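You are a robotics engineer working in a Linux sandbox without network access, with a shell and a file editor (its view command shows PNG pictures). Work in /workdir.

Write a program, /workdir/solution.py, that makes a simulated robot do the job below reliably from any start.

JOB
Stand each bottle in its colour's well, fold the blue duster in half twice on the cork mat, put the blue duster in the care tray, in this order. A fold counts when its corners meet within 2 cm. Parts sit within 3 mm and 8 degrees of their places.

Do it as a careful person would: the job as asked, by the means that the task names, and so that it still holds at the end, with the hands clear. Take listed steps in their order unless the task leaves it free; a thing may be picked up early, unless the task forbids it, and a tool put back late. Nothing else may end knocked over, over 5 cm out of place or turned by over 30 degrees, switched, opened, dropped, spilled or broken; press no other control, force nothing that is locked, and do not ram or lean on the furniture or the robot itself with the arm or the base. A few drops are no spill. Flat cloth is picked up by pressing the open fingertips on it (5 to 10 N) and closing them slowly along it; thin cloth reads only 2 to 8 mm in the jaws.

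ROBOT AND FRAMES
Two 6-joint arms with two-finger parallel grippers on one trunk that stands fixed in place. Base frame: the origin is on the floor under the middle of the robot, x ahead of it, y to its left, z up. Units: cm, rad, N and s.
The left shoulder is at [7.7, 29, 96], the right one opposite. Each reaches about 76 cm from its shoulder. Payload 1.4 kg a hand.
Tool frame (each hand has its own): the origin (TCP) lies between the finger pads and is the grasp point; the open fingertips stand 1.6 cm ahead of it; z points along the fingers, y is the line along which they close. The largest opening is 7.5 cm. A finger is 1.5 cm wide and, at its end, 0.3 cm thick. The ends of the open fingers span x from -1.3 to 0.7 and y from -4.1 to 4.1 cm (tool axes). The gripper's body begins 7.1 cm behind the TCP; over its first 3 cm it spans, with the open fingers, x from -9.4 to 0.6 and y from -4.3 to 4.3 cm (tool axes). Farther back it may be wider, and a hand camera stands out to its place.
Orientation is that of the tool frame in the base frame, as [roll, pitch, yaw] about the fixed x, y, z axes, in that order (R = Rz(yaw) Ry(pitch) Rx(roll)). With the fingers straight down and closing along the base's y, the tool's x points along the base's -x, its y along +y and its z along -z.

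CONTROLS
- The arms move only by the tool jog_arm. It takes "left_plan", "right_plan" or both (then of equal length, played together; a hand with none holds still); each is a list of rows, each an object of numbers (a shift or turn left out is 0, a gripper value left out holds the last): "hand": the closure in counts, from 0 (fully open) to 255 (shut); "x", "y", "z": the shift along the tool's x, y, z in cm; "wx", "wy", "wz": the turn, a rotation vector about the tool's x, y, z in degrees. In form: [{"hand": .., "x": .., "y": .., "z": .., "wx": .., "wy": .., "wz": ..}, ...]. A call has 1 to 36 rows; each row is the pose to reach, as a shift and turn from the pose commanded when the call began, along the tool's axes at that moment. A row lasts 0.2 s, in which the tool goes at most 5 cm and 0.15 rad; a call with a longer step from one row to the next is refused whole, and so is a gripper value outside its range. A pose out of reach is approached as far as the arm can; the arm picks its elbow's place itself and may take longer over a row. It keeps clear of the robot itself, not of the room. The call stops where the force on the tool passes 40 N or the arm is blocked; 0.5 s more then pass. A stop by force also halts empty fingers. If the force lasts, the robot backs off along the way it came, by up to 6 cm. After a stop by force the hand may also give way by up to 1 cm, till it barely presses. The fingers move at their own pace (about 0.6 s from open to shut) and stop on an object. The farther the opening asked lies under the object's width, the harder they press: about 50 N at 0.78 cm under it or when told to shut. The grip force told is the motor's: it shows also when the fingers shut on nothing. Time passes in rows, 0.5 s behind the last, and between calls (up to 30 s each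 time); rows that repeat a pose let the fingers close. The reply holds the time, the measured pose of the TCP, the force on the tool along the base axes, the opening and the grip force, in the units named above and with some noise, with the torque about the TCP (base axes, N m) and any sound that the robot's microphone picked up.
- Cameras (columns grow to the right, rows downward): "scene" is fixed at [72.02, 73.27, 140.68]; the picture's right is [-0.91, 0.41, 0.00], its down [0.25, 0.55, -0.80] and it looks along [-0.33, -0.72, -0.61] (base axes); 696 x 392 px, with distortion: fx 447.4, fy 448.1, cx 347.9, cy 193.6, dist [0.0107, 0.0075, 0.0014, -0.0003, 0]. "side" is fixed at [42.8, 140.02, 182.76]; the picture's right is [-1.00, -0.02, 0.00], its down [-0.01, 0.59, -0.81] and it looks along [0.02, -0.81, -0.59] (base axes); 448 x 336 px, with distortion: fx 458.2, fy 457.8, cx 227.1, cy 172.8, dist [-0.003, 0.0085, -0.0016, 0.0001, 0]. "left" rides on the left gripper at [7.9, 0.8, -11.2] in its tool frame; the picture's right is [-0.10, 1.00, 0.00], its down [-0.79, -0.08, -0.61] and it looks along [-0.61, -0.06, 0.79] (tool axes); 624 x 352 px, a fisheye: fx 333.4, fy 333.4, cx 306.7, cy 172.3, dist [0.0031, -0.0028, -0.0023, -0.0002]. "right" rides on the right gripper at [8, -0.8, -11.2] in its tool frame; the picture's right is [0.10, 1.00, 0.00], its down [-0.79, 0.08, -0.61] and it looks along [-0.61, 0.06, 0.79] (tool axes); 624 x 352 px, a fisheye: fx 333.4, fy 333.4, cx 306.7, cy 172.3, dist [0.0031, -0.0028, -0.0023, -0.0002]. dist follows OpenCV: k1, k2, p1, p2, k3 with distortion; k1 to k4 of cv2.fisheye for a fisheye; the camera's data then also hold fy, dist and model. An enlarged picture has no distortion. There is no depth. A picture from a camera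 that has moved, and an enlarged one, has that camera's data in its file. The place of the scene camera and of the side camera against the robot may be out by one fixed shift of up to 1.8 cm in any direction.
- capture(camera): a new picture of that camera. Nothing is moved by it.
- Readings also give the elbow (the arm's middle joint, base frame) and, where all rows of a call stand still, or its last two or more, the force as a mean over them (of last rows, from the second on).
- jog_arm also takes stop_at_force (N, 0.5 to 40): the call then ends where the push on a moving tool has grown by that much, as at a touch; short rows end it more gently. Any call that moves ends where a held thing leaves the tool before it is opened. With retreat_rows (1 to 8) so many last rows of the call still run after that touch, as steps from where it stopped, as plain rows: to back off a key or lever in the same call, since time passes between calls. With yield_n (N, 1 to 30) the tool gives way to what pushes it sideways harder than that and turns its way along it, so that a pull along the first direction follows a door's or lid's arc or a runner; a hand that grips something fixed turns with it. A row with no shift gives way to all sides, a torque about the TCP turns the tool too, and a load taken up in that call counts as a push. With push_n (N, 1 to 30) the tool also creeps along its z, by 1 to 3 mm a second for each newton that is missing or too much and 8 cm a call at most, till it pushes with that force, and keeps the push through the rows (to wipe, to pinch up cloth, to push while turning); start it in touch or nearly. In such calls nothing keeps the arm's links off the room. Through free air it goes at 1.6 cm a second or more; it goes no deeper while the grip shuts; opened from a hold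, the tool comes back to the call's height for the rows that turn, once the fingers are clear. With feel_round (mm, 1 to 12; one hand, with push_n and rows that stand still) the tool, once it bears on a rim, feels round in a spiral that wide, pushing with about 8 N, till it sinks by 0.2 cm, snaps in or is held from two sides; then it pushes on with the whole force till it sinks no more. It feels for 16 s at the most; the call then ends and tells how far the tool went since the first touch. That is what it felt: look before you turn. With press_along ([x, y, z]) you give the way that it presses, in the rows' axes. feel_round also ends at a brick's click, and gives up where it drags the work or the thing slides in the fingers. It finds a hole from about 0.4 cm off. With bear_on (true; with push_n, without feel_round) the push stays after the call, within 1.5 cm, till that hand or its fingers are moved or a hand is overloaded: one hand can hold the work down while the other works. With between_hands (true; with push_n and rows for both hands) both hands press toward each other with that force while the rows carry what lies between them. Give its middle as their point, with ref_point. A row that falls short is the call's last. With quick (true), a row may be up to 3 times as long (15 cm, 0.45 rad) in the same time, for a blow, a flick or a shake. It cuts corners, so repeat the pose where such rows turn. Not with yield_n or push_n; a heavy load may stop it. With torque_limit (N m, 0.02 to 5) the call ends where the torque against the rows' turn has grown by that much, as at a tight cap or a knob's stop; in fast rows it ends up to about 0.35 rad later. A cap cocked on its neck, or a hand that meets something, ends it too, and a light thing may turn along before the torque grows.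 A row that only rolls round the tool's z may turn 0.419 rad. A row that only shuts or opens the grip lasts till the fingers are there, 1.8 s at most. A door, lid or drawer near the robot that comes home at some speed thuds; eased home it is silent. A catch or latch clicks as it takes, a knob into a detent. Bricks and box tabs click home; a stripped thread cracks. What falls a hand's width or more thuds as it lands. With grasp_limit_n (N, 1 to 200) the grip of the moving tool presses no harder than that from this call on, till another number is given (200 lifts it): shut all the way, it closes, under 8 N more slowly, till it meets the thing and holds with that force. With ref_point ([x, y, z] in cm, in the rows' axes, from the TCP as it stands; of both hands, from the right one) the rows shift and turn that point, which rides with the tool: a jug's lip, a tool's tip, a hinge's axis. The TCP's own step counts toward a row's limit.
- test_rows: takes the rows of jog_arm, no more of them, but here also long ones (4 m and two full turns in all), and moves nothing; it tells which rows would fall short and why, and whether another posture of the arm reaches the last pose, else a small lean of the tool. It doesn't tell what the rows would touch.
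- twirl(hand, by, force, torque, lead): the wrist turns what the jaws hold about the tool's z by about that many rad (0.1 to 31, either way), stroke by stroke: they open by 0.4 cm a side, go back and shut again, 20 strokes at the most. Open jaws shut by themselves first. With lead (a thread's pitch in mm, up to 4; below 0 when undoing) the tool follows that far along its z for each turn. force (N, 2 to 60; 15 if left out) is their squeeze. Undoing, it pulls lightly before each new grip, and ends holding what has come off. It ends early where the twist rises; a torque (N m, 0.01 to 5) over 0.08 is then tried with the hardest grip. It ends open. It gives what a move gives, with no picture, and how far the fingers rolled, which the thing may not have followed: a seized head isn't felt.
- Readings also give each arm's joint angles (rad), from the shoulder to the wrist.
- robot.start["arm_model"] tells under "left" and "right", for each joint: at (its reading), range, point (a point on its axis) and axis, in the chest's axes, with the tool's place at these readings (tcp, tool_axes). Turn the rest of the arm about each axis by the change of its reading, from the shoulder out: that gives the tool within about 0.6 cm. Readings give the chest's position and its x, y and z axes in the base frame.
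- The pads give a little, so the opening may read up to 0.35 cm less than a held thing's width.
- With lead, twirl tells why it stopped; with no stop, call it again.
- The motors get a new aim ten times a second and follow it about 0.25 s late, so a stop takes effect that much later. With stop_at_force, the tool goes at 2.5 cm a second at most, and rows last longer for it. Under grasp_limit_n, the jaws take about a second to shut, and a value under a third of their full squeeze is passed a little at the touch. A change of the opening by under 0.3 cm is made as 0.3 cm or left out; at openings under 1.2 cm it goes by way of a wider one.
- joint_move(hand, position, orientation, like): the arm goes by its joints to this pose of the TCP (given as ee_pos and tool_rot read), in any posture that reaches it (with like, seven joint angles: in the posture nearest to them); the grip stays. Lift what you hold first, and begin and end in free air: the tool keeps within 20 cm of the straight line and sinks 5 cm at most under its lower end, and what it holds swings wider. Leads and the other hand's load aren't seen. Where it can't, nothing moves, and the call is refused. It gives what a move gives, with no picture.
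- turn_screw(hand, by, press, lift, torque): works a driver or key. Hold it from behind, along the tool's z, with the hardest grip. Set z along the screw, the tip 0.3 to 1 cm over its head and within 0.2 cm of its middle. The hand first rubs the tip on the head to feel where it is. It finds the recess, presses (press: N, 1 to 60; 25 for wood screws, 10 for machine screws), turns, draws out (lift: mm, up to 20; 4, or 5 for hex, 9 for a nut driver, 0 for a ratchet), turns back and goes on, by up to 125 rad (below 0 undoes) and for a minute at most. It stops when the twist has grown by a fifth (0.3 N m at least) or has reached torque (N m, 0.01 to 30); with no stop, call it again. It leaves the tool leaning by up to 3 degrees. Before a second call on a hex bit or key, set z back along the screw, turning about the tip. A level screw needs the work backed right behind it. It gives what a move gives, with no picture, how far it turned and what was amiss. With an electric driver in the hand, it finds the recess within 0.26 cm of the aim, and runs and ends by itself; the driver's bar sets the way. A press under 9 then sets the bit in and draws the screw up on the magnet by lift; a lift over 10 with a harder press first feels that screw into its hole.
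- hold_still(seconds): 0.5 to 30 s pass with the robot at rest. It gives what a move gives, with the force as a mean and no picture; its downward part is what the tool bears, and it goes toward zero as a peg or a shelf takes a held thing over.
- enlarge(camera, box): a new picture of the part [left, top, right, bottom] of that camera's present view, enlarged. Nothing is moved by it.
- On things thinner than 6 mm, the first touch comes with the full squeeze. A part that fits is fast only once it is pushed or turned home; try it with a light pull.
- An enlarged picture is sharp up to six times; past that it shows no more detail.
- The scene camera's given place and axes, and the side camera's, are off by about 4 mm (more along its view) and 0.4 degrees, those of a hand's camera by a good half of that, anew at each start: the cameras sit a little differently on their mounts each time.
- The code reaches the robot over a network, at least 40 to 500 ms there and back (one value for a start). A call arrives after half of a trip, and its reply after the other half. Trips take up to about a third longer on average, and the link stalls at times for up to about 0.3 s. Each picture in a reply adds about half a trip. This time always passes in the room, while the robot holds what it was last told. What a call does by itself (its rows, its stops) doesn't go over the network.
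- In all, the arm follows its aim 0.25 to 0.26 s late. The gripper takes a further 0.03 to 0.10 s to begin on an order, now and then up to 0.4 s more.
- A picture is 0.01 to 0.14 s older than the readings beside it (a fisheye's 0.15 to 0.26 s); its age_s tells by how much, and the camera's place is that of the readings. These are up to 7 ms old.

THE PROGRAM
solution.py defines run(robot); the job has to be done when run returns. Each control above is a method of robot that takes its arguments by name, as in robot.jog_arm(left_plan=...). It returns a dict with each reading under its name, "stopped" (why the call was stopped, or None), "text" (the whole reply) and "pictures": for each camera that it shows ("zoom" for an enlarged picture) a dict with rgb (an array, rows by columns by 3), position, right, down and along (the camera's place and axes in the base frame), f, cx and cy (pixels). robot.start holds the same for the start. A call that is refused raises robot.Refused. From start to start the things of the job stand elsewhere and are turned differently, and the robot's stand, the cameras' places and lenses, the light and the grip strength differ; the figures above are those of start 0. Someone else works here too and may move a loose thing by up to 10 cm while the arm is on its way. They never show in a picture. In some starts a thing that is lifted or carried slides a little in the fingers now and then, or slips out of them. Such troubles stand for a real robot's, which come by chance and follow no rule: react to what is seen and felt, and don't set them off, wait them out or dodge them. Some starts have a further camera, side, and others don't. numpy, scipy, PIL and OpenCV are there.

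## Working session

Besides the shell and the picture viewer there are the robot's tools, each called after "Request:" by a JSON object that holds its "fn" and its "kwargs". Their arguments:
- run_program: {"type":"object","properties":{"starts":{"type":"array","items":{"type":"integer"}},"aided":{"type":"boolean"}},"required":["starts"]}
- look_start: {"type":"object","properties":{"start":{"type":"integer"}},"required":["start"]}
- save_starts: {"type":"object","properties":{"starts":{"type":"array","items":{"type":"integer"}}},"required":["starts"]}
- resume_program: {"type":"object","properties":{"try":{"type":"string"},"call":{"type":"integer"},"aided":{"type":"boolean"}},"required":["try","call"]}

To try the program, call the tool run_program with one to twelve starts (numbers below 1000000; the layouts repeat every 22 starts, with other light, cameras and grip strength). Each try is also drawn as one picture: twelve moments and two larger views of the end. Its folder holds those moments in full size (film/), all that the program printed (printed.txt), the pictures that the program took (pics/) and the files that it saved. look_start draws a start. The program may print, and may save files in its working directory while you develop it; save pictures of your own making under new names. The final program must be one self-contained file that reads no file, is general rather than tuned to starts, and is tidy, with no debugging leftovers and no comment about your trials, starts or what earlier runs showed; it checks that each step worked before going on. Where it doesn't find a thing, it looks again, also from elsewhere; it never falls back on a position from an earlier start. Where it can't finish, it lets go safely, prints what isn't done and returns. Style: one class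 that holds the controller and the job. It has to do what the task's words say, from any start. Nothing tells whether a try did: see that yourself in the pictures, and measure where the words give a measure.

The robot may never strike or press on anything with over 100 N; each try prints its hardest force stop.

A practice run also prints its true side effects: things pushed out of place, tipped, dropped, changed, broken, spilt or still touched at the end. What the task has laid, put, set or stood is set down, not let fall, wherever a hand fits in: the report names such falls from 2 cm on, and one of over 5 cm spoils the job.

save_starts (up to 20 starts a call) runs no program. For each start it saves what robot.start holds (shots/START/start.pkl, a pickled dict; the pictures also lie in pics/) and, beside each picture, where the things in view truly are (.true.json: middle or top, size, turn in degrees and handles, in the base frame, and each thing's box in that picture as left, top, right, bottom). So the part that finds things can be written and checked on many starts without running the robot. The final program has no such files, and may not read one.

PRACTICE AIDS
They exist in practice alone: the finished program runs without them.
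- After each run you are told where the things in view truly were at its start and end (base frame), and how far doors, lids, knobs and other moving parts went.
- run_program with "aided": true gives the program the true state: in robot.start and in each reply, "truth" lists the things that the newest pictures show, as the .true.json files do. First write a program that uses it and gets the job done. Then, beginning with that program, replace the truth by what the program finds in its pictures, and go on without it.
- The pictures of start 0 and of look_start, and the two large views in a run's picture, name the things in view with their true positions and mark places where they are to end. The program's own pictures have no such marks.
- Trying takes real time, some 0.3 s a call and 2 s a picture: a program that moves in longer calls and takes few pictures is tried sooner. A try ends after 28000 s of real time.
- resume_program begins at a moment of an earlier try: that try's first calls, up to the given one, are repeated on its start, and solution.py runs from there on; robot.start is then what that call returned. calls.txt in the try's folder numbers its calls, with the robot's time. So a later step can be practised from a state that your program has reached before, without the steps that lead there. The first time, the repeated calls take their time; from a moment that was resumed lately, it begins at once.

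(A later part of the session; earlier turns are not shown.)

```bash
cd /workdir; wc -l src/*.py dev/*.py; cat src/00_head.py src/10_geom.py
```

```text
    88 src/00_head.py
   383 src/10_geom.py
    93 src/20_outline.py
   399 src/30_ctl.py
   355 src/40_bottles.py
   190 src/50_duster.py
   185 src/60_fold.py
    19 dev/armchk.py
    19 dev/armfit.py
    27 dev/armfit2.py
    27 dev/armfit3.py
    15 dev/b.py
    21 dev/callpics.py
    13 dev/chk.py
     7 dev/cp.py
   114 dev/ctl.py
    15 dev/dg.py
    20 dev/drift.py
    64 dev/e1.py
    90 dev/e2.py
    55 dev/e3.py
    35 dev/edges.py
    17 dev/elbow.py
    14 dev/ex.py
    14 dev/exp.py
    10 dev/fc.py
    18 dev/feet.py
    15 dev/geo2.py
    98 dev/harness.py
  1693 dev/job.py
    52 dev/kin.py
    11 dev/kit.py
    20 dev/maps.py
    44 dev/mock.py
     8 dev/multi.py
     6 dev/pics.py
     6 dev/ps.py
    23 dev/replay.py
    17 dev/shorts.py
    11 dev/sum.py
    16 dev/t.py
    21 dev/tools.py
    19 dev/top.py
    13 dev/tray.py
     7 dev/why.py
  4387 total
"""Stand three bottles in their wells, fold the duster twice on the cork mat, put it in the tray.

Lengths are in cm and angles in rad unless a name says otherwise. All places are in a world
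frame that is tied to the cork mat: its edges locate the fixed cameras and calibrate both arms.
"""
import itertools
import time
from types import SimpleNamespace

import cv2
import numpy as np
from scipy import ndimage
from scipy.optimize import least_squares
from scipy.spatial.transform import Rotation

HANDS = ("left", "right")
UP = np.array([0.0, 0.0, 1.0])
AHEAD = np.array([1.0, 0.0])
DOWN = np.diag([-1.0, 1.0, -1.0])
SQUARE = np.array([[-0.5, -0.5], [0.5, -0.5], [0.5, 0.5], [-0.5, 0.5]])

# The gripper.
FULL_OPENING = 7.5
FINGERTIP = np.array([0.2, 0.0, 1.6])
STEADYING_TIME = 0.35  # s: a hand camera's picture is older than the readings
# Balls (x, y, z, radius in tool axes) that hold the hand behind its fingers, camera included.
HAND_BALLS = np.array([
    [-2, -2.2, -8.6, 2.7], [-2, 2.2, -8.6, 2.7], [-7, -2.2, -8.6, 2.7], [-7, 2.2, -8.6, 2.7],
    [-4.4, 0, -12.5, 3.8], [-4.4, 0, -17, 4.2], [-9, 0, -17, 3.8],
    [1.5, 0, -12, 1.1], [3.5, 0, -12, 1.1], [5.5, 0, -12, 1.1], [8.2, 0, -11.7, 2.0]])
# The same for one finger, with y counted from its pad.
FINGER_BALLS = np.array([[0, 0.2, 0.9, 0.7], [-0.8, 0.4, -1, 1.1], [-1.8, 0.7, -3.2, 1.6],
                         [-2.5, 1.0, -5.6, 2.1], [-6, 1.0, -5.8, 2.0]])

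# Balls at the corners by which the arms meet each other: in the axes of the tool, of the wrist's
# last and first link, and of the forearm.
TOOL_CORNERS = np.array([[-0.8, 3.6, 0.5, 0.5], [0, 5.3, -2.5, 0.5], [-1.4, 6.4, -8.8, 0.1],
                         [-5.1, 7.0, -6.2, 0.4], [-9.6, 5.8, -6.3, 0.5], [-9.2, 1.9, -9.9, 0.3],
                         [0, 1.4, -9.4, 0.4]])
ARM_CORNERS = (
    np.r_[TOOL_CORNERS, TOOL_CORNERS * [1, -1, 1, 1],
          [[-4.4, 0, -11.4, 1.7], [-4.7, 0, -15.9, 3], [1.4, 0, -12.3, 0.6], [5, 0, -12.8, 0.4],
           [9, 0, -12.2, 0.9]]],
    np.array([[-1.2, 0, -1.4, 2.9]]),
    np.array([[-7.1, 0, 0.5, 3.1], [-6.8, 0, -2.3, 3], [1.2, 0, -1.4, 2.5]]),
    np.array([[0.2, 0, 0.6, 4.8], [-0.4, 0, -3.5, 3.8], [-0.4, 0, -8.7, 2.5], [-0.9, 0, -13.8, 2.7],
              [0, 0, -19.7, 4], [0, 2.2, -24, 5], [0, -2.2, -24, 5]]))

# How far out from a shoulder and how far up a hand camera meets the shelf and the arm's column.
SHELF_CORNER, COLUMN_CORNER = (12.0, -7.0), (8.0, 9.0)

HANDS_APART = 2.5
SPARE_MARGINS = np.array([0.1] * 6 + [0.15, 0.2, 0.2])
WRIST_GIVE = 0.001  # rad for each N cm on the wrist's pitch joint

# Sizes of the things of the job.
MAT_SIDE, MAT_THICKNESS = 42.0, 0.3
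COLOURS = ("red", "yellow", "green")
BOTTLE_RADIUS, BOTTLE_HEIGHT, LABEL_SPAN = 1.78, 10.8, (2.5, 7.5)
CAP_RADIUS, CAP_SPAN, CAP_MIDDLE = 1.04, (8.95, 10.75), 9.85
RING_RADII = 2.07, 2.8
TRAY_SIZE, TRAY_HEIGHT, TRAY_FLOOR = np.array([29.6, 23.6]), 3.0, 0.6
BED_SIDE, WELLS_FROM_TRAY_MIDDLE, WELLS_FROM_TRAY_BED = 22.0, 11.6, 14.6

# How a bottle is handled: height of the grip on it, opening of the fingers, their force in N,
# the hand's distance for a last look, and the lift that clears the tray's rim.
BOTTLE_GRASP_HEIGHT, BOTTLE_OPENING, BOTTLE_GRIP, STAND_OFF, CARRY_HEIGHT = 5.8, 6.0, 40, 8.5, 4.0
FLATTEST_HOLD, LONGEST_SLIDE, SWING_HEIGHT = 0.8, 1.5, 13.0

# The duster's side, the cells of its map, and the push in N for a pinch.
DUSTER_SIDE, HALF_SIDE, MAP_STEP = 29.7, 14.4, 0.2
CORNERS_APART, PINCH_FORCE = 26.0, 7

# Ways of the fingertips that draw the hanging duster out: distances ahead and heights.
DRAW_BY_EDGE = (-6, 27), (2, 21.5), (14, 10), (21, 4.5), (25, 3)
DRAW_BY_DIAGONAL = (-5, 21), (3, 16), (12, 7), (18, 3)
DRAW_BY_CORNER = (-3, 35), (6, 30), (18, 19), (25, 10)

# Spread of an arm's errors: joint offsets, sag of three joints, base shift, base turn,
# shift and turn of the hand camera on its mount.
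ARM_SPREAD = np.r_[[0.035] * 6, [0.01] * 3, [2.0] * 3, [0.015] * 3, [0.2] * 3, [0.005] * 3]
CAMERA_SPREAD = np.r_[[1.0] * 3, [0.007] * 3]


class Unfinished(Exception):
    """A step of the job could not be done."""


# ---------------------------------------------------------------- geometry

def norm(v):
    return np.linalg.norm(v, axis=-1)


def unit(v):
    v = np.asarray(v, float)
    return v / (norm(v)[..., None] + 1e-12)


def turn(vector):
    """Rotation matrix of a rotation vector."""
    return cv2.Rodrigues(np.asarray(vector, float))[0]


def turn_vector(matrix):
    return Rotation.from_matrix(matrix).as_rotvec()


def wrap(angle, period=2 * np.pi):
    return (angle + period / 2) % period - period / 2


def bearing(v):
    return np.arctan2(v[1], v[0])


def direction(angle):
    return np.array([np.cos(angle), np.sin(angle)])


def across(v):
    """A plane vector turned a quarter to the left."""
    return np.stack([-v[..., 1], v[..., 0]], -1)


def at_height(xy, z):
    xy = np.asarray(xy, float)[..., :2]
    return np.concatenate([xy, np.broadcast_to(z, xy.shape[:-1])[..., None]], -1)


def rectangle(centre, yaw, size):
    """Corners of a rectangle in the plane, counter-clockwise."""
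    return centre[:2] + (SQUARE * size) @ turn(UP * yaw)[:2, :2].T


def tool_axes(heading, tilt, roll=0.0):
    """Fingers leaning by `tilt` from straight down toward `heading`, rolled about themselves."""
    return turn(UP * heading) @ turn([0, -tilt, 0]) @ DOWN @ turn(UP * roll)


def stance_axes(stance):
    """Tool axes of a stance: the lean of the fingers along x and y, and the way the hand faces."""
    return turn([stance[1], -stance[0], 0]) @ turn(UP * stance[2]) @ DOWN


def stance_of(axes):
    lean = unit(axes[:2, 2]) * np.arccos(np.clip(-axes[2, 2], -1, 1))
    return np.r_[lean, bearing(turn([-lean[1], lean[0], 0]) @ -axes[:, 0])]


def upright(facing, lean=0.0):
    """The stance with both fingertips level that faces this way and leans that way too."""
    return np.r_[lean * direction(facing), facing]


def gaps_between(first, second):
    """For each ball of one body, its least gap to the balls of another."""
    return (norm(first[0][:, None] - second[0]) - second[1]).min(1) - first[1]


def make_row(shift=(0, 0, 0), spin=(0, 0, 0), opening=None):
    row = dict(zip(("x", "y", "z", "wx", "wy", "wz"), np.r_[shift, np.degrees(spin)].tolist()))
    if opening is not None:
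        row["hand"] = int(round(255 * (1 - opening / FULL_OPENING)))
    return row


# ---------------------------------------------------------------- kinematics

def arm_geometry(model, chest):
    """Link lengths and joint conventions of an arm, from the robot's own model."""
    used = [0, 1, 3, 4, 5, 6]
    point, axis = np.array(model["point"])[used] + chest, unit(np.array(model["axis"])[used])
    tcp, axes = np.array(model["tcp"]) + chest, np.array(model["tool_axes"]).T
    wrist = point[4] + axis[4] * ((point[5] - point[4]) @ axis[4])
    arm = SimpleNamespace(
        point=point, axis=axis, tcp=tcp, axes=Rotation.from_matrix(axes).as_matrix(),
        at=np.array(model["at"])[used], range=np.array(model["range"])[used],
        base=at_height(point[0], point[1, 2]), shoulder=norm(point[1, :2] - point[0, :2]),
        links=norm(np.diff([*point[1:4], wrist], axis=0)), hand=axes.T @ (tcp - wrist))
    arm.sign = np.sign([axis[0, 2], 1, 1, 1, axis[4] @ np.cross(axes[:, 2], axis[1]),
                        axis[5] @ axes[:, 2]])
    arm.zero = arm.at - arm.sign * link_angles(arm, tcp, axes)[0]
    return arm


def link_angles(arm, position, axes):
    """Closed-form angles of the six links for a tool pose, and the reach that is left."""
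    upper, fore, last = arm.links
    wrist = position - axes @ arm.hand - arm.base
    heading = bearing(wrist)
    cos, sin = np.cos(heading), np.sin(heading)
    x, z = (np.array([[cos, sin, 0], [-sin, cos, 0], [0, 0, 1]]) @ axes).T[::2]
    pitch = np.arctan2(z[0], z[2]) % (2 * np.pi)
    out = np.hypot(*wrist[:2]) - arm.shoulder - last * np.sin(pitch)
    rise = wrist[2] - last * np.cos(pitch)
    span = np.hypot(out, rise)
    elbow = np.arccos(np.clip((span ** 2 - upper ** 2 - fore ** 2) / (2 * upper * fore), -1, 1))
    shoulder = np.arctan2(out, rise) - np.arctan2(fore * np.sin(elbow),
                                                  upper + fore * np.cos(elbow))
    roll = np.arctan2(-x[1], (x[0] * z[2] - x[2] * z[0]))
    angles = [heading, shoulder, elbow, pitch - shoulder - elbow,
              np.arcsin(np.clip(z[1], -1, 1)), -roll]
    return np.array(angles), upper + fore - span


def inverse(arm, position, axes):
    """Joint readings for a tool pose, and how far they stay from each limit (below 0: beyond)."""
    angles, reach = link_angles(arm, position, axes)
    joints = arm.zero + arm.sign * angles
    return joints, np.append(np.minimum(joints - arm.range[:, 0], arm.range[:, 1] - joints), reach / 8)


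def forward(arm, joints):
    """Tool position and axes for joint readings, and a point on each joint's axis."""
    axes, shift, points = np.eye(3), np.zeros(3), []
    for point, axis, angle in zip(arm.point, arm.axis, joints - arm.at):
        points.append(axes @ point + shift)
        axes = axes @ turn(axis * angle)
        shift = points[-1] - axes @ point
    return axes @ arm.tcp + shift, axes @ arm.axes, np.array(points)


def arm_corners(arm, position, axes):
    """Centres and radii of the balls by which an arm meets the other one."""
    angles, wrist = link_angles(arm, position, axes)[0], position - axes @ arm.hand
    forearm = turn(UP * angles[0]) @ turn([0, angles[1] + angles[2], 0])
    pitched = forearm @ turn([0, angles[3], 0])
    frames = ((position, axes), (wrist, pitched @ turn([-angles[4], 0, 0])), (wrist, pitched),
              (wrist - arm.links[2] * pitched[:, 2], forearm))
    return (np.concatenate([origin + balls[:, :3] @ turned.T
                            for (origin, turned), balls in zip(frames, ARM_CORNERS)]),
            np.concatenate(ARM_CORNERS)[:, 3])


def true_pose(arm, error, position, axes):
    """Where the tool really is when it reads this pose."""
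    joints = inverse(arm, position, axes)[0]
    read_position, read_axes, points = forward(arm, joints)
    lever = (points[4, :2] - points[1:4, :2]) @ unit(points[4, :2] - arm.base[:2])
    sag = np.r_[0, error[6:9] * lever / [40, 25, 7], 0, 0]
    bent_position, bent_axes, _ = forward(arm, joints + error[:6] + sag)
    lean = turn(error[12:15])
    position = bent_position + position - read_position
    return (arm.base + error[9:12] + lean @ (position - arm.base),
            lean @ bent_axes @ read_axes.T @ axes)


def read_pose(arm, error, position, axes):
    """The pose that the tool reads when it really is at this one."""
    guess = position, axes
    for _ in range(3):
        real = true_pose(arm, error, *guess)
        guess = guess[0] + position - real[0], axes @ real[1].T @ guess[1]
    return guess


# ---------------------------------------------------------------- pictures

def project(view, points):
    """Pixels of world points; those behind the camera come out far off the picture."""
    local = (np.asarray(points, float) - view.position) @ view.axes
    k = view.dist
    if view.fisheye:
        radius = norm(local[..., :2]) + 1e-9
        angle = np.arctan2(radius, local[..., 2])
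        flat = local[..., :2] * (angle * np.polyval([*k[3::-1], 1], angle ** 2) / radius)[..., None]
    else:
        x, y = np.moveaxis(local[..., :2] / np.maximum(local[..., 2:], 1e-3), -1, 0).clip(-3, 3)
        square = x * x + y * y
        gain = np.polyval([k[4], k[1], k[0], 1], square)
        flat = np.stack([x * gain + 2 * k[2] * x * y + k[3] * (square + 2 * x * x),
                         y * gain + 2 * k[3] * x * y + k[2] * (square + 2 * y * y)], -1)
    return np.where(local[..., 2:] > 0.1, flat * view.focal + view.centre, -1e4)


def sight_lines(view, pixels):
    """Unit rays through pixels, in the camera's own axes."""
    flat = ((np.asarray(pixels, float) - view.centre) / view.focal).reshape(-1, 1, 2)
    undistort = cv2.fisheye.undistortPoints if view.fisheye else cv2.undistortPoints
    return unit(at_height(undistort(flat, np.eye(3), view.dist)[:, 0], 1.0))


def back_project(view, pixels, z):
    """World points at height z that are seen at these pixels."""
    rays = sight_lines(view, pixels) @ view.axes.T
    return view.position + rays * ((z - view.position[2]) / rays[:, 2])[:, None]


def sample(image, pixels):
    """Values of a float picture at a grid of pixels; NaN outside it."""
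    return cv2.remap(image, pixels.astype(np.float32), None, cv2.INTER_LINEAR,
                     borderMode=cv2.BORDER_CONSTANT, borderValue=(np.nan,) * 3)


def plane_grid(centre, half, step):
    """World x, y of the cells of a square map; the column is x and the row is y."""
    ticks = np.arange(-half, half + step / 2, step)
    return np.stack(np.meshgrid(ticks, ticks), -1) + centre[:2]


def warmth(rgb):
    """High for cork, about zero for the bench, and well below zero for the duster."""
    return (rgb[..., 0] - rgb[..., 2]) / (rgb.sum(-1) + 12)


def shows_colour(rgb, colour):
    """Which values of a white-balanced picture have this colour."""
    rgb = np.nan_to_num(rgb)
    top = rgb.max(-1) + 4
    redder, greener = (rgb[..., 0] - rgb[..., 1]) / top, (rgb[..., 1] - rgb[..., 2]) / top
    if colour == "red":
        return (redder - greener > 0.33) & (top > 35)
    if colour == "yellow":
        return (greener > 0.35) & (redder > 0.05) & (redder < greener - 0.1) & (top > 60)
    return (redder < -0.15) & (greener > 0.15) & (top > 30)


def bottle_rim(view, foot, axis):
    """Points on the outline of a bottle's foot, label and cap in a picture, and points inside."""
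    offset = view.position - foot
    toward = unit(offset - axis * (offset @ axis))
    side = np.cross(axis, toward)
    rim, inside = [], []
    for radius, (low, high) in ((BOTTLE_RADIUS - 0.02, (0.1, LABEL_SPAN[0])),
                                (BOTTLE_RADIUS, LABEL_SPAN), (CAP_RADIUS, CAP_SPAN)):
        def surface(angle, z):
            return foot + z * axis + radius * (np.cos(angle) * toward + np.sin(angle) * side)

        top_shows = radius == CAP_RADIUS and offset @ axis > high
        for angle in np.linspace(-0.9, 0.9, 7):
            for point, inward in ((surface(angle, low), axis),
                                  (surface(angle + np.pi * top_shows, high), -axis)):
                rim.append(point)
                inside.append(point + 0.1 * inward)
        grazing = np.arccos(min(radius / (offset @ toward), 1))
        for sign, z in itertools.product((-1, 1), np.arange(low + 0.3, high, 0.4)):
            rim.append(surface(sign * grazing, z))
            inside.append(rim[-1] - 0.1 * sign * side)
    return np.array(rim), np.array(inside)


def match_bottle(colour, views, feet, axis):
    """Among a grid of feet, the one where a bottle with this axis matches the pictures best, and
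    its score in each of them (up to 1)."""
    scores = []
    for view in views:
        has, offset = shows_colour(view.rgb, colour).astype(np.float32), view.position - feet
        toward = unit(offset - (offset @ axis)[..., None] * axis) * BOTTLE_RADIUS
        side = np.cross(axis, toward)

        def share(*offsets):
            return np.nan_to_num(np.mean([sample(has, project(view, feet + offset)) for offset in offsets], 0))

        label = share(*(0.75 * toward + 0.65 * k * side + z * axis for k in (-1, 1) for z in (3.0, 5.0, 6.9)))
        cap = share(*(0.35 * k * side + z * axis for k in (-1, 1) for z in (9.3, 10.6)))
        blank = share(toward + 1.5 * axis, toward + 8.0 * axis,
                      *(k * side + z * axis for k, z in ((1.4, 4), (-1.4, 4), (1, 10.5), (-1, 10.5))))
        scores.append(np.maximum(0.7 * label + 0.3 * cap - blank, 0))
    best = cv2.GaussianBlur(sum(scores), (0, 0), 1).argmax()
    return feet.reshape(-1, 3)[best], np.array([score.flat[best] for score in scores])


def ring_rim(view, centre, axis):
    """Points on both rims of a well's ring, and points inside its colour."""
    spokes = at_height(direction(np.arange(0, 2 * np.pi, 0.13)).T, 0)
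    inner, outer = RING_RADII
    return (centre + np.r_[inner * spokes, outer * spokes],
            centre + np.r_[(inner + 0.1) * spokes, (outer - 0.1) * spokes])


def blank_out(view, points):
    """Mark the part of a picture that lies between these points as unknown."""
    pixels = project(view, points.reshape(-1, 3))
    pixels = pixels[pixels[:, 0] > -1e3]
    if len(pixels) > 2:
        cv2.fillConvexPoly(view.rgb, cv2.convexHull(pixels.round().astype(np.int32)), (np.nan,) * 3)


def fit_rims(colour, views, rims, origin, axis, spread):
    """Fit a bottle or a ring to pictures; `spread` is the doubt in x, y, z and its lean.

    Returns its origin, its axis and the share of its rims that fits."""
    def placed(x):
        spin, pivot = turn(x[3:] * spread[3]), BOTTLE_GRASP_HEIGHT * axis
        return origin + x[:3] * spread[:3] + pivot - spin @ pivot, spin

    def misfit(x):
        base, spin = placed(x)
        return np.concatenate([x] + [
            np.arcsinh(((project(view, base + rim @ spin.T) - pixels) * inward).sum(1) / 0.7)
            for view, rim, pixels, inward in seen])

    x = np.zeros(6)
    for reach, sought in ((0.9, colour), (0.5, colour), (0.4, None), (0.25, None), (0.15, None)):
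        base, spin = placed(x)
        seen, count = [], 0
        for view in views:
            rim, inside = rims(view, base, spin @ axis)
            pixels_per_cm = view.focal[0] / norm(view.position - rim.mean(0))
            found, pixels, inward = rim_edges(view, sought, rim, inside,
                                              max(2.0, reach * pixels_per_cm))
            seen.append((view, (rim[found] - base) @ spin, pixels[found], inward[found]))
            count += len(rim)
        fit = least_squares(misfit, x, max_nfev=15)
        x = fit.x
    base, spin = placed(x)
    return base, spin @ axis, (abs(fit.fun[6:]) < 1.5).sum() / count


def rim_edges(view, colour, rim, inside, reach):
    """Edges near rim points, of a colour or else of any kind: which were found, the pixels and
    the ways along which they were sought."""
    pixels = project(view, rim)
    inward = unit(project(view, inside) - pixels)
    steps = np.arange(-reach - 2, reach + 2.1, 0.5)
    strips = sum(sample(view.rgb, (pixels + k * across(inward))[:, None]
                        + steps[:, None] * inward[:, None]) for k in (-1, 0, 1)) / 3
    contrast = np.nan_to_num(norm(strips[:, 6:-2] ** 0.5 - strips[:, 2:-6] ** 0.5))
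    if colour:
        has = shows_colour(strips, colour)
        contrast *= has[:, 8:] & ~has[:, :-8]
    best = (contrast * np.exp(-(steps[4:-4] / reach) ** 2 / 2)).argmax(1)
    peak = contrast[np.arange(len(rim)), best]
    weight = np.maximum(contrast - 0.7 * peak[:, None], 0)
    weight *= abs(steps[4:-4] - steps[4:-4][best, None]) < 2.1
    shift = weight @ steps[4:-4] / (weight.sum(1) + 1e-9)
    return peak > 1.0, pixels + shift[:, None] * inward, inward


def mat_edge_rays(view, corners, reach):
    """Rays to the mat's rim, sought within `reach` pixels of where it is expected.

    Returns the rays in the camera's axes and, for each, the two ends of its edge."""
    image = cv2.GaussianBlur(view.rgb, (0, 0), 0.8)
    steps = np.arange(-reach - 5, reach + 5.1, 0.5)
    found, ends = [], []
    for side in range(4):
        first, second = corners[side], corners[(side + 1) % 4]
        inward = at_height(across(unit(second - first)), 0)
        points = first + np.linspace(0.03, 0.97, 36)[:, None] * (second - first)
        pixels = project(view, points)
        normal = across(unit(project(view, points + 0.1 * unit(second - first)) - pixels))
        normal *= np.sign(((project(view, points + 0.1 * inward) - pixels) * normal).sum(1))[:, None]
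        strips = np.nan_to_num(sample(image, pixels[:, None] + steps[:, None] * normal[:, None]))
        warm, light = warmth(strips), strips.sum(-1)
        outer, inner = np.s_[:, :-14], np.s_[:, 14:]
        ratio = light[outer] / (light[inner] + 1)
        plausible = ((light[inner] > 100) & (ratio > 0.6) & (ratio < 1.7)
                     & (abs(warm[outer]) < 0.13) & (warm[inner] > 0.1) & (warm[inner] < 0.4))
        rise = (warm[inner] - warm[outer]) * plausible
        for row, best in enumerate(rise.argmax(1)):
            if rise[row, best] > 0.11 and 3 <= best < rise.shape[1] - 3:
                window = np.s_[best - 3:best + 18]
                slope = np.diff(warm[row, window])
                slope = np.maximum(slope - 0.2 * slope.max(), 0)
                shift = slope @ (steps[window][1:] - 0.25) / slope.sum()
                found.append(pixels[row] + shift * normal[row])
                flank_shows = (view.position - first) @ inward < 0
                ends.append(np.array([first, second]) - UP * MAT_THICKNESS * flank_shows / 2)
    if len(found) < 12:
        return None
    return sight_lines(view, found), np.array(ends)


def edge_misfit(position, axes, rays, ends):
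    """How far rays pass from their edges, in thousandths of a rad."""
    planes = unit(np.cross(ends[:, 0] - position, ends[:, 1] - position))
    return 1000 * ((rays @ axes.T) * planes).sum(1)
```

```bash
cd /workdir; cat src/30_ctl.py
```

```text
class CareKitJob:
    """The controller of both arms and the job that they do."""

    def __init__(self, robot):
        self.robot = robot
        self.state = robot.start
        chest = np.array(self.state["chest position"])
        self.arms = {h: arm_geometry(self.state["arm_model"][h], chest) for h in HANDS}
        self.errors = {h: np.zeros(len(ARM_SPREAD)) for h in HANDS}
        self.edges_seen = {h: [] for h in HANDS}
        self.fixed = [name for name in robot.start["pictures"] if name not in HANDS]
        self.errors.update({name: np.zeros(6) for name in self.fixed})
        self.gains = {name: np.ones(3, np.float32) for name in self.errors}
        self.views = {name: self.make_view(name, picture)
                      for name, picture in robot.start["pictures"].items()}
        self.mounts = {h: (self.views[h].given[0] - self.reading(h)[0]) @ self.reading(h)[1] for h in HANDS}
        self.mat = self.mat_yaw = self.bench = self.duster_place = None
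        self.bottles, self.wells, self.seated, self.tray = {}, {}, set(), None
        self.dropped, self.lying, self.grip = set(), {}, None

    # ------------------------------------------------------------ cameras and calibration

    def make_view(self, name, picture):
        axes = np.array([picture[key] for key in ("right", "down", "along")], float).T
        view = SimpleNamespace(
            name=name, rgb=picture["rgb"] * self.gains[name],
            given=(np.array(picture["position"], float), Rotation.from_matrix(axes).as_matrix()),
            focal=np.array([picture["f"], picture.get("fy", picture["f"])]),
            centre=np.array([picture["cx"], picture["cy"]]),
            dist=np.array(picture.get("dist", np.zeros(5)), float),
            fisheye=picture.get("model") == "fisheye",
            tool=self.reading(name) if name in HANDS else None)
        return self.locate(view)

    def camera_pose(self, view, error):
        position, axes = view.given
        if view.tool is None:
            return position + error[:3], turn(error[3:]) @ axes
        real = true_pose(self.arms[view.name], error, *view.tool)
        mount = view.tool[1].T
        return (real[0] + real[1] @ (mount @ (position - view.tool[0]) + error[15:18]),
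                real[1] @ turn(error[18:]) @ mount @ axes)

    def locate(self, view):
        view.position, view.axes = self.camera_pose(view, self.errors[view.name])
        return view

    def mat_corners(self):
        return at_height(rectangle(self.mat, self.mat_yaw, MAT_SIDE), self.mat[2])

    def find_mat(self):
        """Search the fixed cameras' pictures for a cork square, then fit it and them exactly."""
        step, chest = 0.6, np.array(self.state["chest position"])
        grid = plane_grid(chest + [50, 0, 0], 66, step)
        cells = plane_grid(np.zeros(2), 0.62 * MAT_SIDE, step)
        best = -np.inf
        for z in chest[2] - np.arange(10, 36, 1.5):
            warm = sum(np.nan_to_num(np.clip(sample(
                warmth(self.views[name].rgb), project(self.views[name], at_height(grid, z))),
                0.02, 0.2) - 0.11) for name in self.fixed).astype(np.float32)
            for yaw in np.radians(np.arange(-12, 13, 3)):
                depth = MAT_SIDE / 2 - abs(cells @ turn(UP * yaw)[:2, :2]).max(-1)
                template = np.sign(depth) * (abs(depth) < 2.5)
                score = cv2.filter2D(warm, -1, template.astype(np.float32))
                if score.max() > best:
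                    best = score.max()
                    self.mat = at_height(grid.reshape(-1, 2)[score.argmax()], z)
                    self.mat_yaw = yaw
        for reach in (14, 6, 3):
            self.fit_mat(reach)
        self.bench, self.duster_place = self.mat[2] - MAT_THICKNESS, self.mat[:2]

    def balance(self, view):
        """Set a camera's colour gains so that the bench round the mat comes out mid grey."""
        corners = rectangle(self.mat, self.mat_yaw, MAT_SIDE + 4)
        band = np.linspace(corners, np.roll(corners, 1, 0), 40)
        values = np.nan_to_num(sample(view.rgb, project(view, at_height(band, self.bench))))
        values = values[(abs(warmth(values)) < 0.13) & (values.sum(-1) > 150)]
        if len(values) > 10:
            gain = (125 / np.median(values, 0)).astype(np.float32)
            self.gains[view.name] *= gain
            view.rgb *= gain

    def look(self, name):
        """A new picture. One from a hand is taken once the arm has stopped swinging, and also
        refines that arm's calibration."""
        for _ in range(5):
            time.sleep(STEADYING_TIME * (name in HANDS))
            view = self.make_view(name, self.robot.capture(camera=name)["pictures"][name])
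            if name not in HANDS:
                break
            if norm(view.tool[0] + view.tool[1] @ self.mounts[name] - view.given[0]) < 0.15:
                self.calibrate(view)
                break
            self.state = self.robot.hold_still(seconds=0.7)
        self.views[name] = view
        return view

    def look_closer(self, name, points):
        """An enlarged picture that holds these points, as far as the camera sees them."""
        size = self.views[name].rgb.shape[1::-1]
        pixels = project(self.views[name], points).reshape(-1, 2)
        low, high = np.clip([pixels.min(0), pixels.max(0)], 0, size)
        if (high - low).min() < 12:
            return self.look(name)
        reply = self.robot.enlarge(camera=name, box=[int(edge) for edge in (*low, *high)])
        return self.make_view(name, reply["pictures"]["zoom"])

    def fit_mat(self, reach):
        middle, yaw = self.mat, self.mat_yaw
        seen = {name: mat_edge_rays(self.views[name], self.mat_corners(), reach)
                for name in self.fixed}
        seen = {name: edges for name, edges in seen.items() if edges}
        if not seen:
            raise Unfinished("the cork mat was not found")

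        def misfit(x):
            parts = [x[4:] / np.tile(CAMERA_SPREAD, len(seen))]
            for error, (name, (rays, ends)) in zip(x[4:].reshape(-1, 6), seen.items()):
                moved = (ends - middle) @ turn(UP * x[3]).T + middle + x[:3]
                miss = edge_misfit(*self.camera_pose(self.views[name], error), rays, moved)
                parts.append(np.arcsinh(miss / 0.5))
            return np.concatenate(parts)

        start = np.concatenate([np.zeros(4)] + [self.errors[name] for name in seen])
        x = least_squares(misfit, start, x_scale="jac").x
        self.mat, self.mat_yaw = middle + x[:3], yaw + x[3]
        for error, name in zip(x[4:].reshape(-1, 6), seen):
            self.errors[name] = error
            self.locate(self.views[name])

    def calibrate(self, view):
        """Refine an arm's errors by the mat's edges in one more picture of its camera."""
        hand, seen = view.name, self.edges_seen[view.name]

        def misfit(x, pictures):
            error = x * ARM_SPREAD
            return np.concatenate([x] + [
                np.arcsinh(edge_misfit(*self.camera_pose(v, error), *edges)) * 3 / len(edges[0]) ** 0.5
                for v, edges in pictures])

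        seen[:] = seen[:4] + seen[4:][-6:]
        for reach in (36, 12, 4) if not seen else (16, 5) if len(seen) < 4 else (6,):
            edges = mat_edge_rays(view, self.mat_corners(), reach)
            if edges is None:
                return
            fit = least_squares(misfit, self.errors[hand] / ARM_SPREAD,
                                args=(seen + [(view, edges)],), max_nfev=12)
            self.errors[hand] = fit.x * ARM_SPREAD
            self.locate(view)
        seen.append((view, edges))

    # ------------------------------------------------------------ moving

    def reading(self, hand):
        return (np.array(self.state[hand + "_ee_pos"], float),
                Rotation.from_euler("xyz", self.state[hand + "_tool_rot"]).as_matrix())

    def pose(self, hand):
        return true_pose(self.arms[hand], self.errors[hand], *self.reading(hand))

    def opening(self, hand):
        return self.state[hand + "_gripper_width"]

    def jog(self, plans, **options):
        self.state = self.robot.jog_arm(**{h + "_plan": rows for h, rows in plans.items()}, **options)
        return self.state["stopped"] or ("out of reach" if "out of reach" in self.state["text"] else None)

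    def move(self, paths, speed=4.0, opening=None, **options):
        """Lead hands in step along straight lines through world poses, `speed` cm a row; they
        start and stop at half of that, to swing less.

        Returns why the robot stopped early, or None."""
        begin = {hand: self.reading(hand) for hand in paths}
        track = {hand: [begin[hand]] for hand in paths}
        stops = list(zip(*paths.values()))
        for goals in stops:
            legs = {}
            for hand, goal in zip(paths, goals):
                position, axes = read_pose(self.arms[hand], self.errors[hand], *goal)
                start = track[hand][-1]
                legs[hand] = start, position - start[0], turn_vector(start[1].T @ axes)
            count = int(max(max(norm(shift) / speed, norm(spin) / 0.14)
                            for _, shift, spin in legs.values())) + 1
            parts = np.unique([*range(1, count + 1), *[0.5] * (goals is stops[0]),
                               *[count - 0.5] * (goals is stops[-1])]) / count
            for hand, (start, shift, spin) in legs.items():
                track[hand] += [(start[0] + shift * part, start[1] @ turn(spin * part)) for part in parts]
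        for first in range(0, len(track[hand]) - 1, 36):
            plans = {}
            for hand, poses in track.items():
                origin, axes = poses[first]
                plans[hand] = [make_row(axes.T @ (p - origin), turn_vector(axes.T @ r), opening)
                               for p, r in poses[first + 1:first + 37]]
            if stopped := self.jog(plans, **options):
                return stopped
        return None

    def shift(self, hand, by, **options):
        position, axes = self.pose(hand)
        return self.move({hand: [(position + by, axes)]}, **options)

    def settle(self, goals, within=0.12):
        """Work off what the soft joints leave of the way to these poses."""
        for _ in range(4):
            off = {hand: [goal] for hand, goal in goals.items()
                   if norm(self.pose(hand)[0] - goal[0]) > within}
            if not off or self.move(off):
                return

    def set_fingers(self, hands, opening, **options):
        return self.jog({hand: [make_row(opening=opening)] for hand in hands}, **options)

    def margins(self, hand, pose):
        """How far a world pose stays from the arm's limits and its camera from the robot's body."""
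        arm, error = self.arms[hand], self.errors[hand]
        real = true_pose(arm, error, *pose)
        position, axes = 2 * pose[0] - real[0], pose[1] @ real[1].T @ pose[1]
        camera = position + axes @ HAND_BALLS[-1, :3] - arm.base
        shelf = max(camera[0] - SHELF_CORNER[0], camera[2] - SHELF_CORNER[1])
        column = max(norm(camera[:2]) - COLUMN_CORNER[0], camera[2] - COLUMN_CORNER[1])
        return np.append(inverse(arm, position, axes)[1], [shelf / 8, column / 8])

    def margin(self, hand, pose):
        return self.margins(hand, pose).min()

    def outward(self, hand, point):
        return bearing(point[:2] - self.arms[hand].base[:2])

    def reachable(self, hand, position, tilt=0.3, roll=0.0, heading=None):
        """The pose at this place whose lean is nearest to `tilt` and well within reach."""
        heading = self.outward(hand, position) if heading is None else heading
        poses = [(np.asarray(position, float), tool_axes(heading, lean, roll))
                 for lean in sorted(np.arange(0, 1.7, 0.06), key=lambda lean: abs(lean - tilt))]
        return max(poses, key=lambda pose: min(self.margin(hand, pose), 0.14))

    def body(self, hand, pose, opening):
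        """Centres and radii of balls that hold the fingers, the hand and the forearm."""
        finger = FINGER_BALLS + [0, opening / 2, 0, 0]
        balls = np.r_[finger, finger * [1, -1, 1, 1], HAND_BALLS]
        arm = self.arms[hand]
        points = forward(arm, inverse(arm, *pose)[0])[2]
        return (np.r_[pose[0] + balls[:, :3] @ pose[1].T, np.linspace(points[3], points[2], 5)],
                np.r_[balls[:, 3], [4.5] * 5])

    def ground(self, place):
        """The point under a place on the tray's floor, the mat or the bench."""
        if abs((place[:2] - self.mat[:2]) @ turn(UP * self.mat_yaw)[:2, :2]).max() < MAT_SIDE / 2:
            return at_height(place, self.mat[2])
        local = abs((place[:2] - self.tray.middle) @ turn(UP * self.tray.yaw)[:2, :2])
        return at_height(place, self.bench + TRAY_FLOOR * (local < TRAY_SIZE / 2).all())

    def past_rim(self, places):
        """How far places are inside the tray's bed (above 0) or outside the tray (below 0)."""
        axes = turn(UP * self.tray.yaw)[:2, :2]
        inside = BED_SIDE / 2 - abs((places[..., :2] - self.tray.bed) @ axes).max(-1)
        outside = abs((places[..., :2] - self.tray.middle) @ axes) - TRAY_SIZE / 2
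        return np.maximum(inside, 0) - norm(np.maximum(outside, 0))

    def clearance(self, centres, radii, ignore=None):
        """Least gap between balls and the bench, the tray and the bottles."""
        gaps = [centres[:, 2] - self.bench]
        if self.tray is not None:
            past = self.past_rim(centres)
            gaps += [np.hypot(past, np.maximum(gaps[0] - TRAY_HEIGHT, 0)), gaps[0] - TRAY_FLOOR * (past > 0)]
        for colour, foot in self.bottles.items():
            if colour != ignore:
                aside, above = norm(centres[:, :2] - foot[:2]), centres[:, 2] - foot[2]
                for radius, top in ((BOTTLE_RADIUS, CAP_SPAN[0]), (CAP_RADIUS, CAP_SPAN[1])):
                    gaps.append(norm(np.maximum(np.c_[aside - radius, above - top], 0)))
        return (np.min(gaps, 0) - radii).min()

    def gaps(self, poses):
        """Gaps between the arms at these poses; a hand without one stays where it is."""
        return gaps_between(*(arm_corners(self.arms[hand], *(poses.get(hand) or self.pose(hand)))
                              for hand in HANDS))

    def stances_for(self, places, wishes, start=None, level=()):
        """Stances near to those wished that put hands' fingertips at each of these sets of points,
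        within reach and clear of each other and the room, and what they lack of that.

        A hand without a point stays where it is. A `level` one has both fingertips equally high."""
        hands = list(places[0])
        still = {hand: self.pose(hand) for hand in HANDS if hand not in hands}

        def misfit(x):
            stances, soft, hard = dict(zip(hands, x.reshape(-1, 3))), [], []
            for hand, stance in stances.items():
                soft += [*(stance - wishes[hand]) * [1, 1, 1 + (hand in level)],
                         20 * (hand in level) * stance_axes(stance)[2, 1]]
            for tips in places:
                poses = {hand: self.tip_pose(tips[hand], stances[hand]) for hand in hands}
                for hand, (position, axes) in poses.items():
                    hard += [*(25 * (SPARE_MARGINS - self.margins(hand, (position, axes)))),
                             1.2 - self.clearance(position + HAND_BALLS[:, :3] @ axes.T, HAND_BALLS[:, 3])]
                hard += list(HANDS_APART - self.gaps(poses | still))
            return np.r_[soft, np.maximum(hard, 0)]

        guesses = [[start[hand]] if start else
                   [wishes[hand] + np.r_[lean * direction(self.outward(hand, tip)), 0] for lean in (0, 0.7)]
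                   for hand, tip in places[0].items()]
        fit = min((least_squares(misfit, np.concatenate(guess), x_scale=0.3, ftol=1e-3, xtol=1e-3, max_nfev=30)
                   for guess in itertools.product(*guesses)), key=lambda fit: fit.cost)
        return dict(zip(hands, fit.x.reshape(-1, 3))), fit.fun[4 * len(hands):].max()

    @staticmethod
    def tip_pose(tip, stance):
        axes = stance_axes(stance)
        return tip - axes @ FINGERTIP, axes

    def tip(self, hand):
        position, axes = self.pose(hand)
        return position + axes @ FINGERTIP

    def stance(self, hand):
        position, axes = self.pose(hand)
        stance, outward = stance_of(axes), self.outward(hand, position)
        return np.r_[stance[:2], outward + wrap(stance[2] - outward)]

    def lead(self, ways, wishes=None, speed=3.5, **options):
        """Lead fingertips in step along straight lines through points, while the hands turn
        evenly into the stances wished."""
        if not ways:
            return None
        first = {hand: self.stance(hand) for hand in ways}
        wishes = wishes or {hand: upright(stance[2]) for hand, stance in first.items()}
        points = np.array([[self.tip(hand), *way] for hand, way in ways.items()])
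        turns = max(norm(wishes[hand] - first[hand]) for hand in ways)
        lengths = norm(np.diff(points, axis=1)).max(0) + 0.01
        counts = (lengths * max(1 / 7, turns / lengths.sum() / 0.5)).astype(int) + 1
        steps = np.concatenate([np.linspace(points[:, k], points[:, k + 1], count + 1)[1:]
                                for k, count in enumerate(counts)])
        stances, paths = first, {hand: [] for hand in ways}
        for k, step in enumerate(steps):
            left = 1 - (k + 1) / len(steps)
            tips = dict(zip(ways, step))
            stances = self.stances_for([tips], {h: wishes[h] + left * (first[h] - wishes[h]) for h in ways},
                                       stances)[0]
            for hand in ways:
                paths[hand].append(self.tip_pose(tips[hand], stances[hand]))
        return self.move(paths, speed=speed, **options)

    def joint_path(self, hand, goal, paces):
        """Poses along a turn of all joints, arched upward as far as the way needs. With `paces`
        under 1 the arm swings and the wrist rolls early, over 1 late."""
        def room(pose):
            return min(self.clearance(*self.body(hand, pose, 5)), 3 + 8 * self.margins(hand, pose)[-2:].min())

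        arm, start = self.arms[hand], self.pose(hand)
        first, last = inverse(arm, *start)[0], inverse(arm, *goal)[0]
        parts = np.linspace(0, 1, 13)[1:-1]
        enough, paths = min(3.0, room(start), room(goal)) - 0.3, []
        for lift in (0, 0.12, 0.25, 0.4, 0.55):
            joints = first + parts[:, None] ** np.r_[paces[0], [1] * 4, paces[1]] * (last - first)
            joints[:, 1] -= lift * np.sin(np.pi * parts) ** 0.5
            path = [forward(arm, angles)[:2] for angles in joints]
            paths.append((min(map(room, path)), path))
            if paths[-1][0] > enough:
                break
        return max(paths, key=lambda option: option[0])[1] + [goal]

    def travel(self, goals, opening=None):
        """Move hands through free air to these poses, past each other."""
        options = []
        for paces in itertools.product((1, 3, 0.4), (1, 0.3, 3)):
            paths = {hand: self.joint_path(hand, goal, paces) for hand, goal in goals.items()}
            gaps = [self.gaps(dict(zip(paths, poses))).min() for poses in zip(*paths.values())]
            options.append((min(gaps), paces, paths))
            if min(gaps) > min(HANDS_APART, gaps[0], gaps[-1]) - 0.3:
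                break
        _, paces, paths = max(options, key=lambda option: option[0])
        length = max(norm(self.pose(h)[0] - goal[0]) + 30 * norm(turn_vector(self.pose(h)[1].T @ goal[1]))
                     for h, goal in goals.items())
        every = 2 if length > 60 or paces != (1, 1) else 3 if length > 20 else 6
        return self.move({hand: path[every - 1::every] for hand, path in paths.items()},
                         speed=4.8, opening=opening)

    def lookout(self, hand, heading, out=22.0, height=23.0):
        """A pose near the shoulder from which the hand's camera overlooks the bench."""
        place = self.arms[hand].base[:2] + out * direction(heading)
        return self.reachable(hand, at_height(place, self.bench + height), 0.0)

    def get_bearings(self):
        """Find the mat and calibrate the cameras and the arms by it."""
        self.find_mat()
        for hand in HANDS:
            self.calibrate(self.views[hand])
        for view in self.views.values():
            self.balance(view)
        toward = {hand: self.outward(hand, self.mat) for hand in HANDS}
        for left, right in (((toward["left"] - 0.2, 33, 17), (toward["right"] - 0.25, 36, 21)),
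                            ((toward["left"] + 0.3, 22, 23), (toward["right"] - 0.5, 22, 23))):
            self.travel({"left": self.lookout("left", *left), "right": self.lookout("right", *right)})
            for hand in HANDS:
                self.look(hand)

    def note(self, *values):
        pass
```

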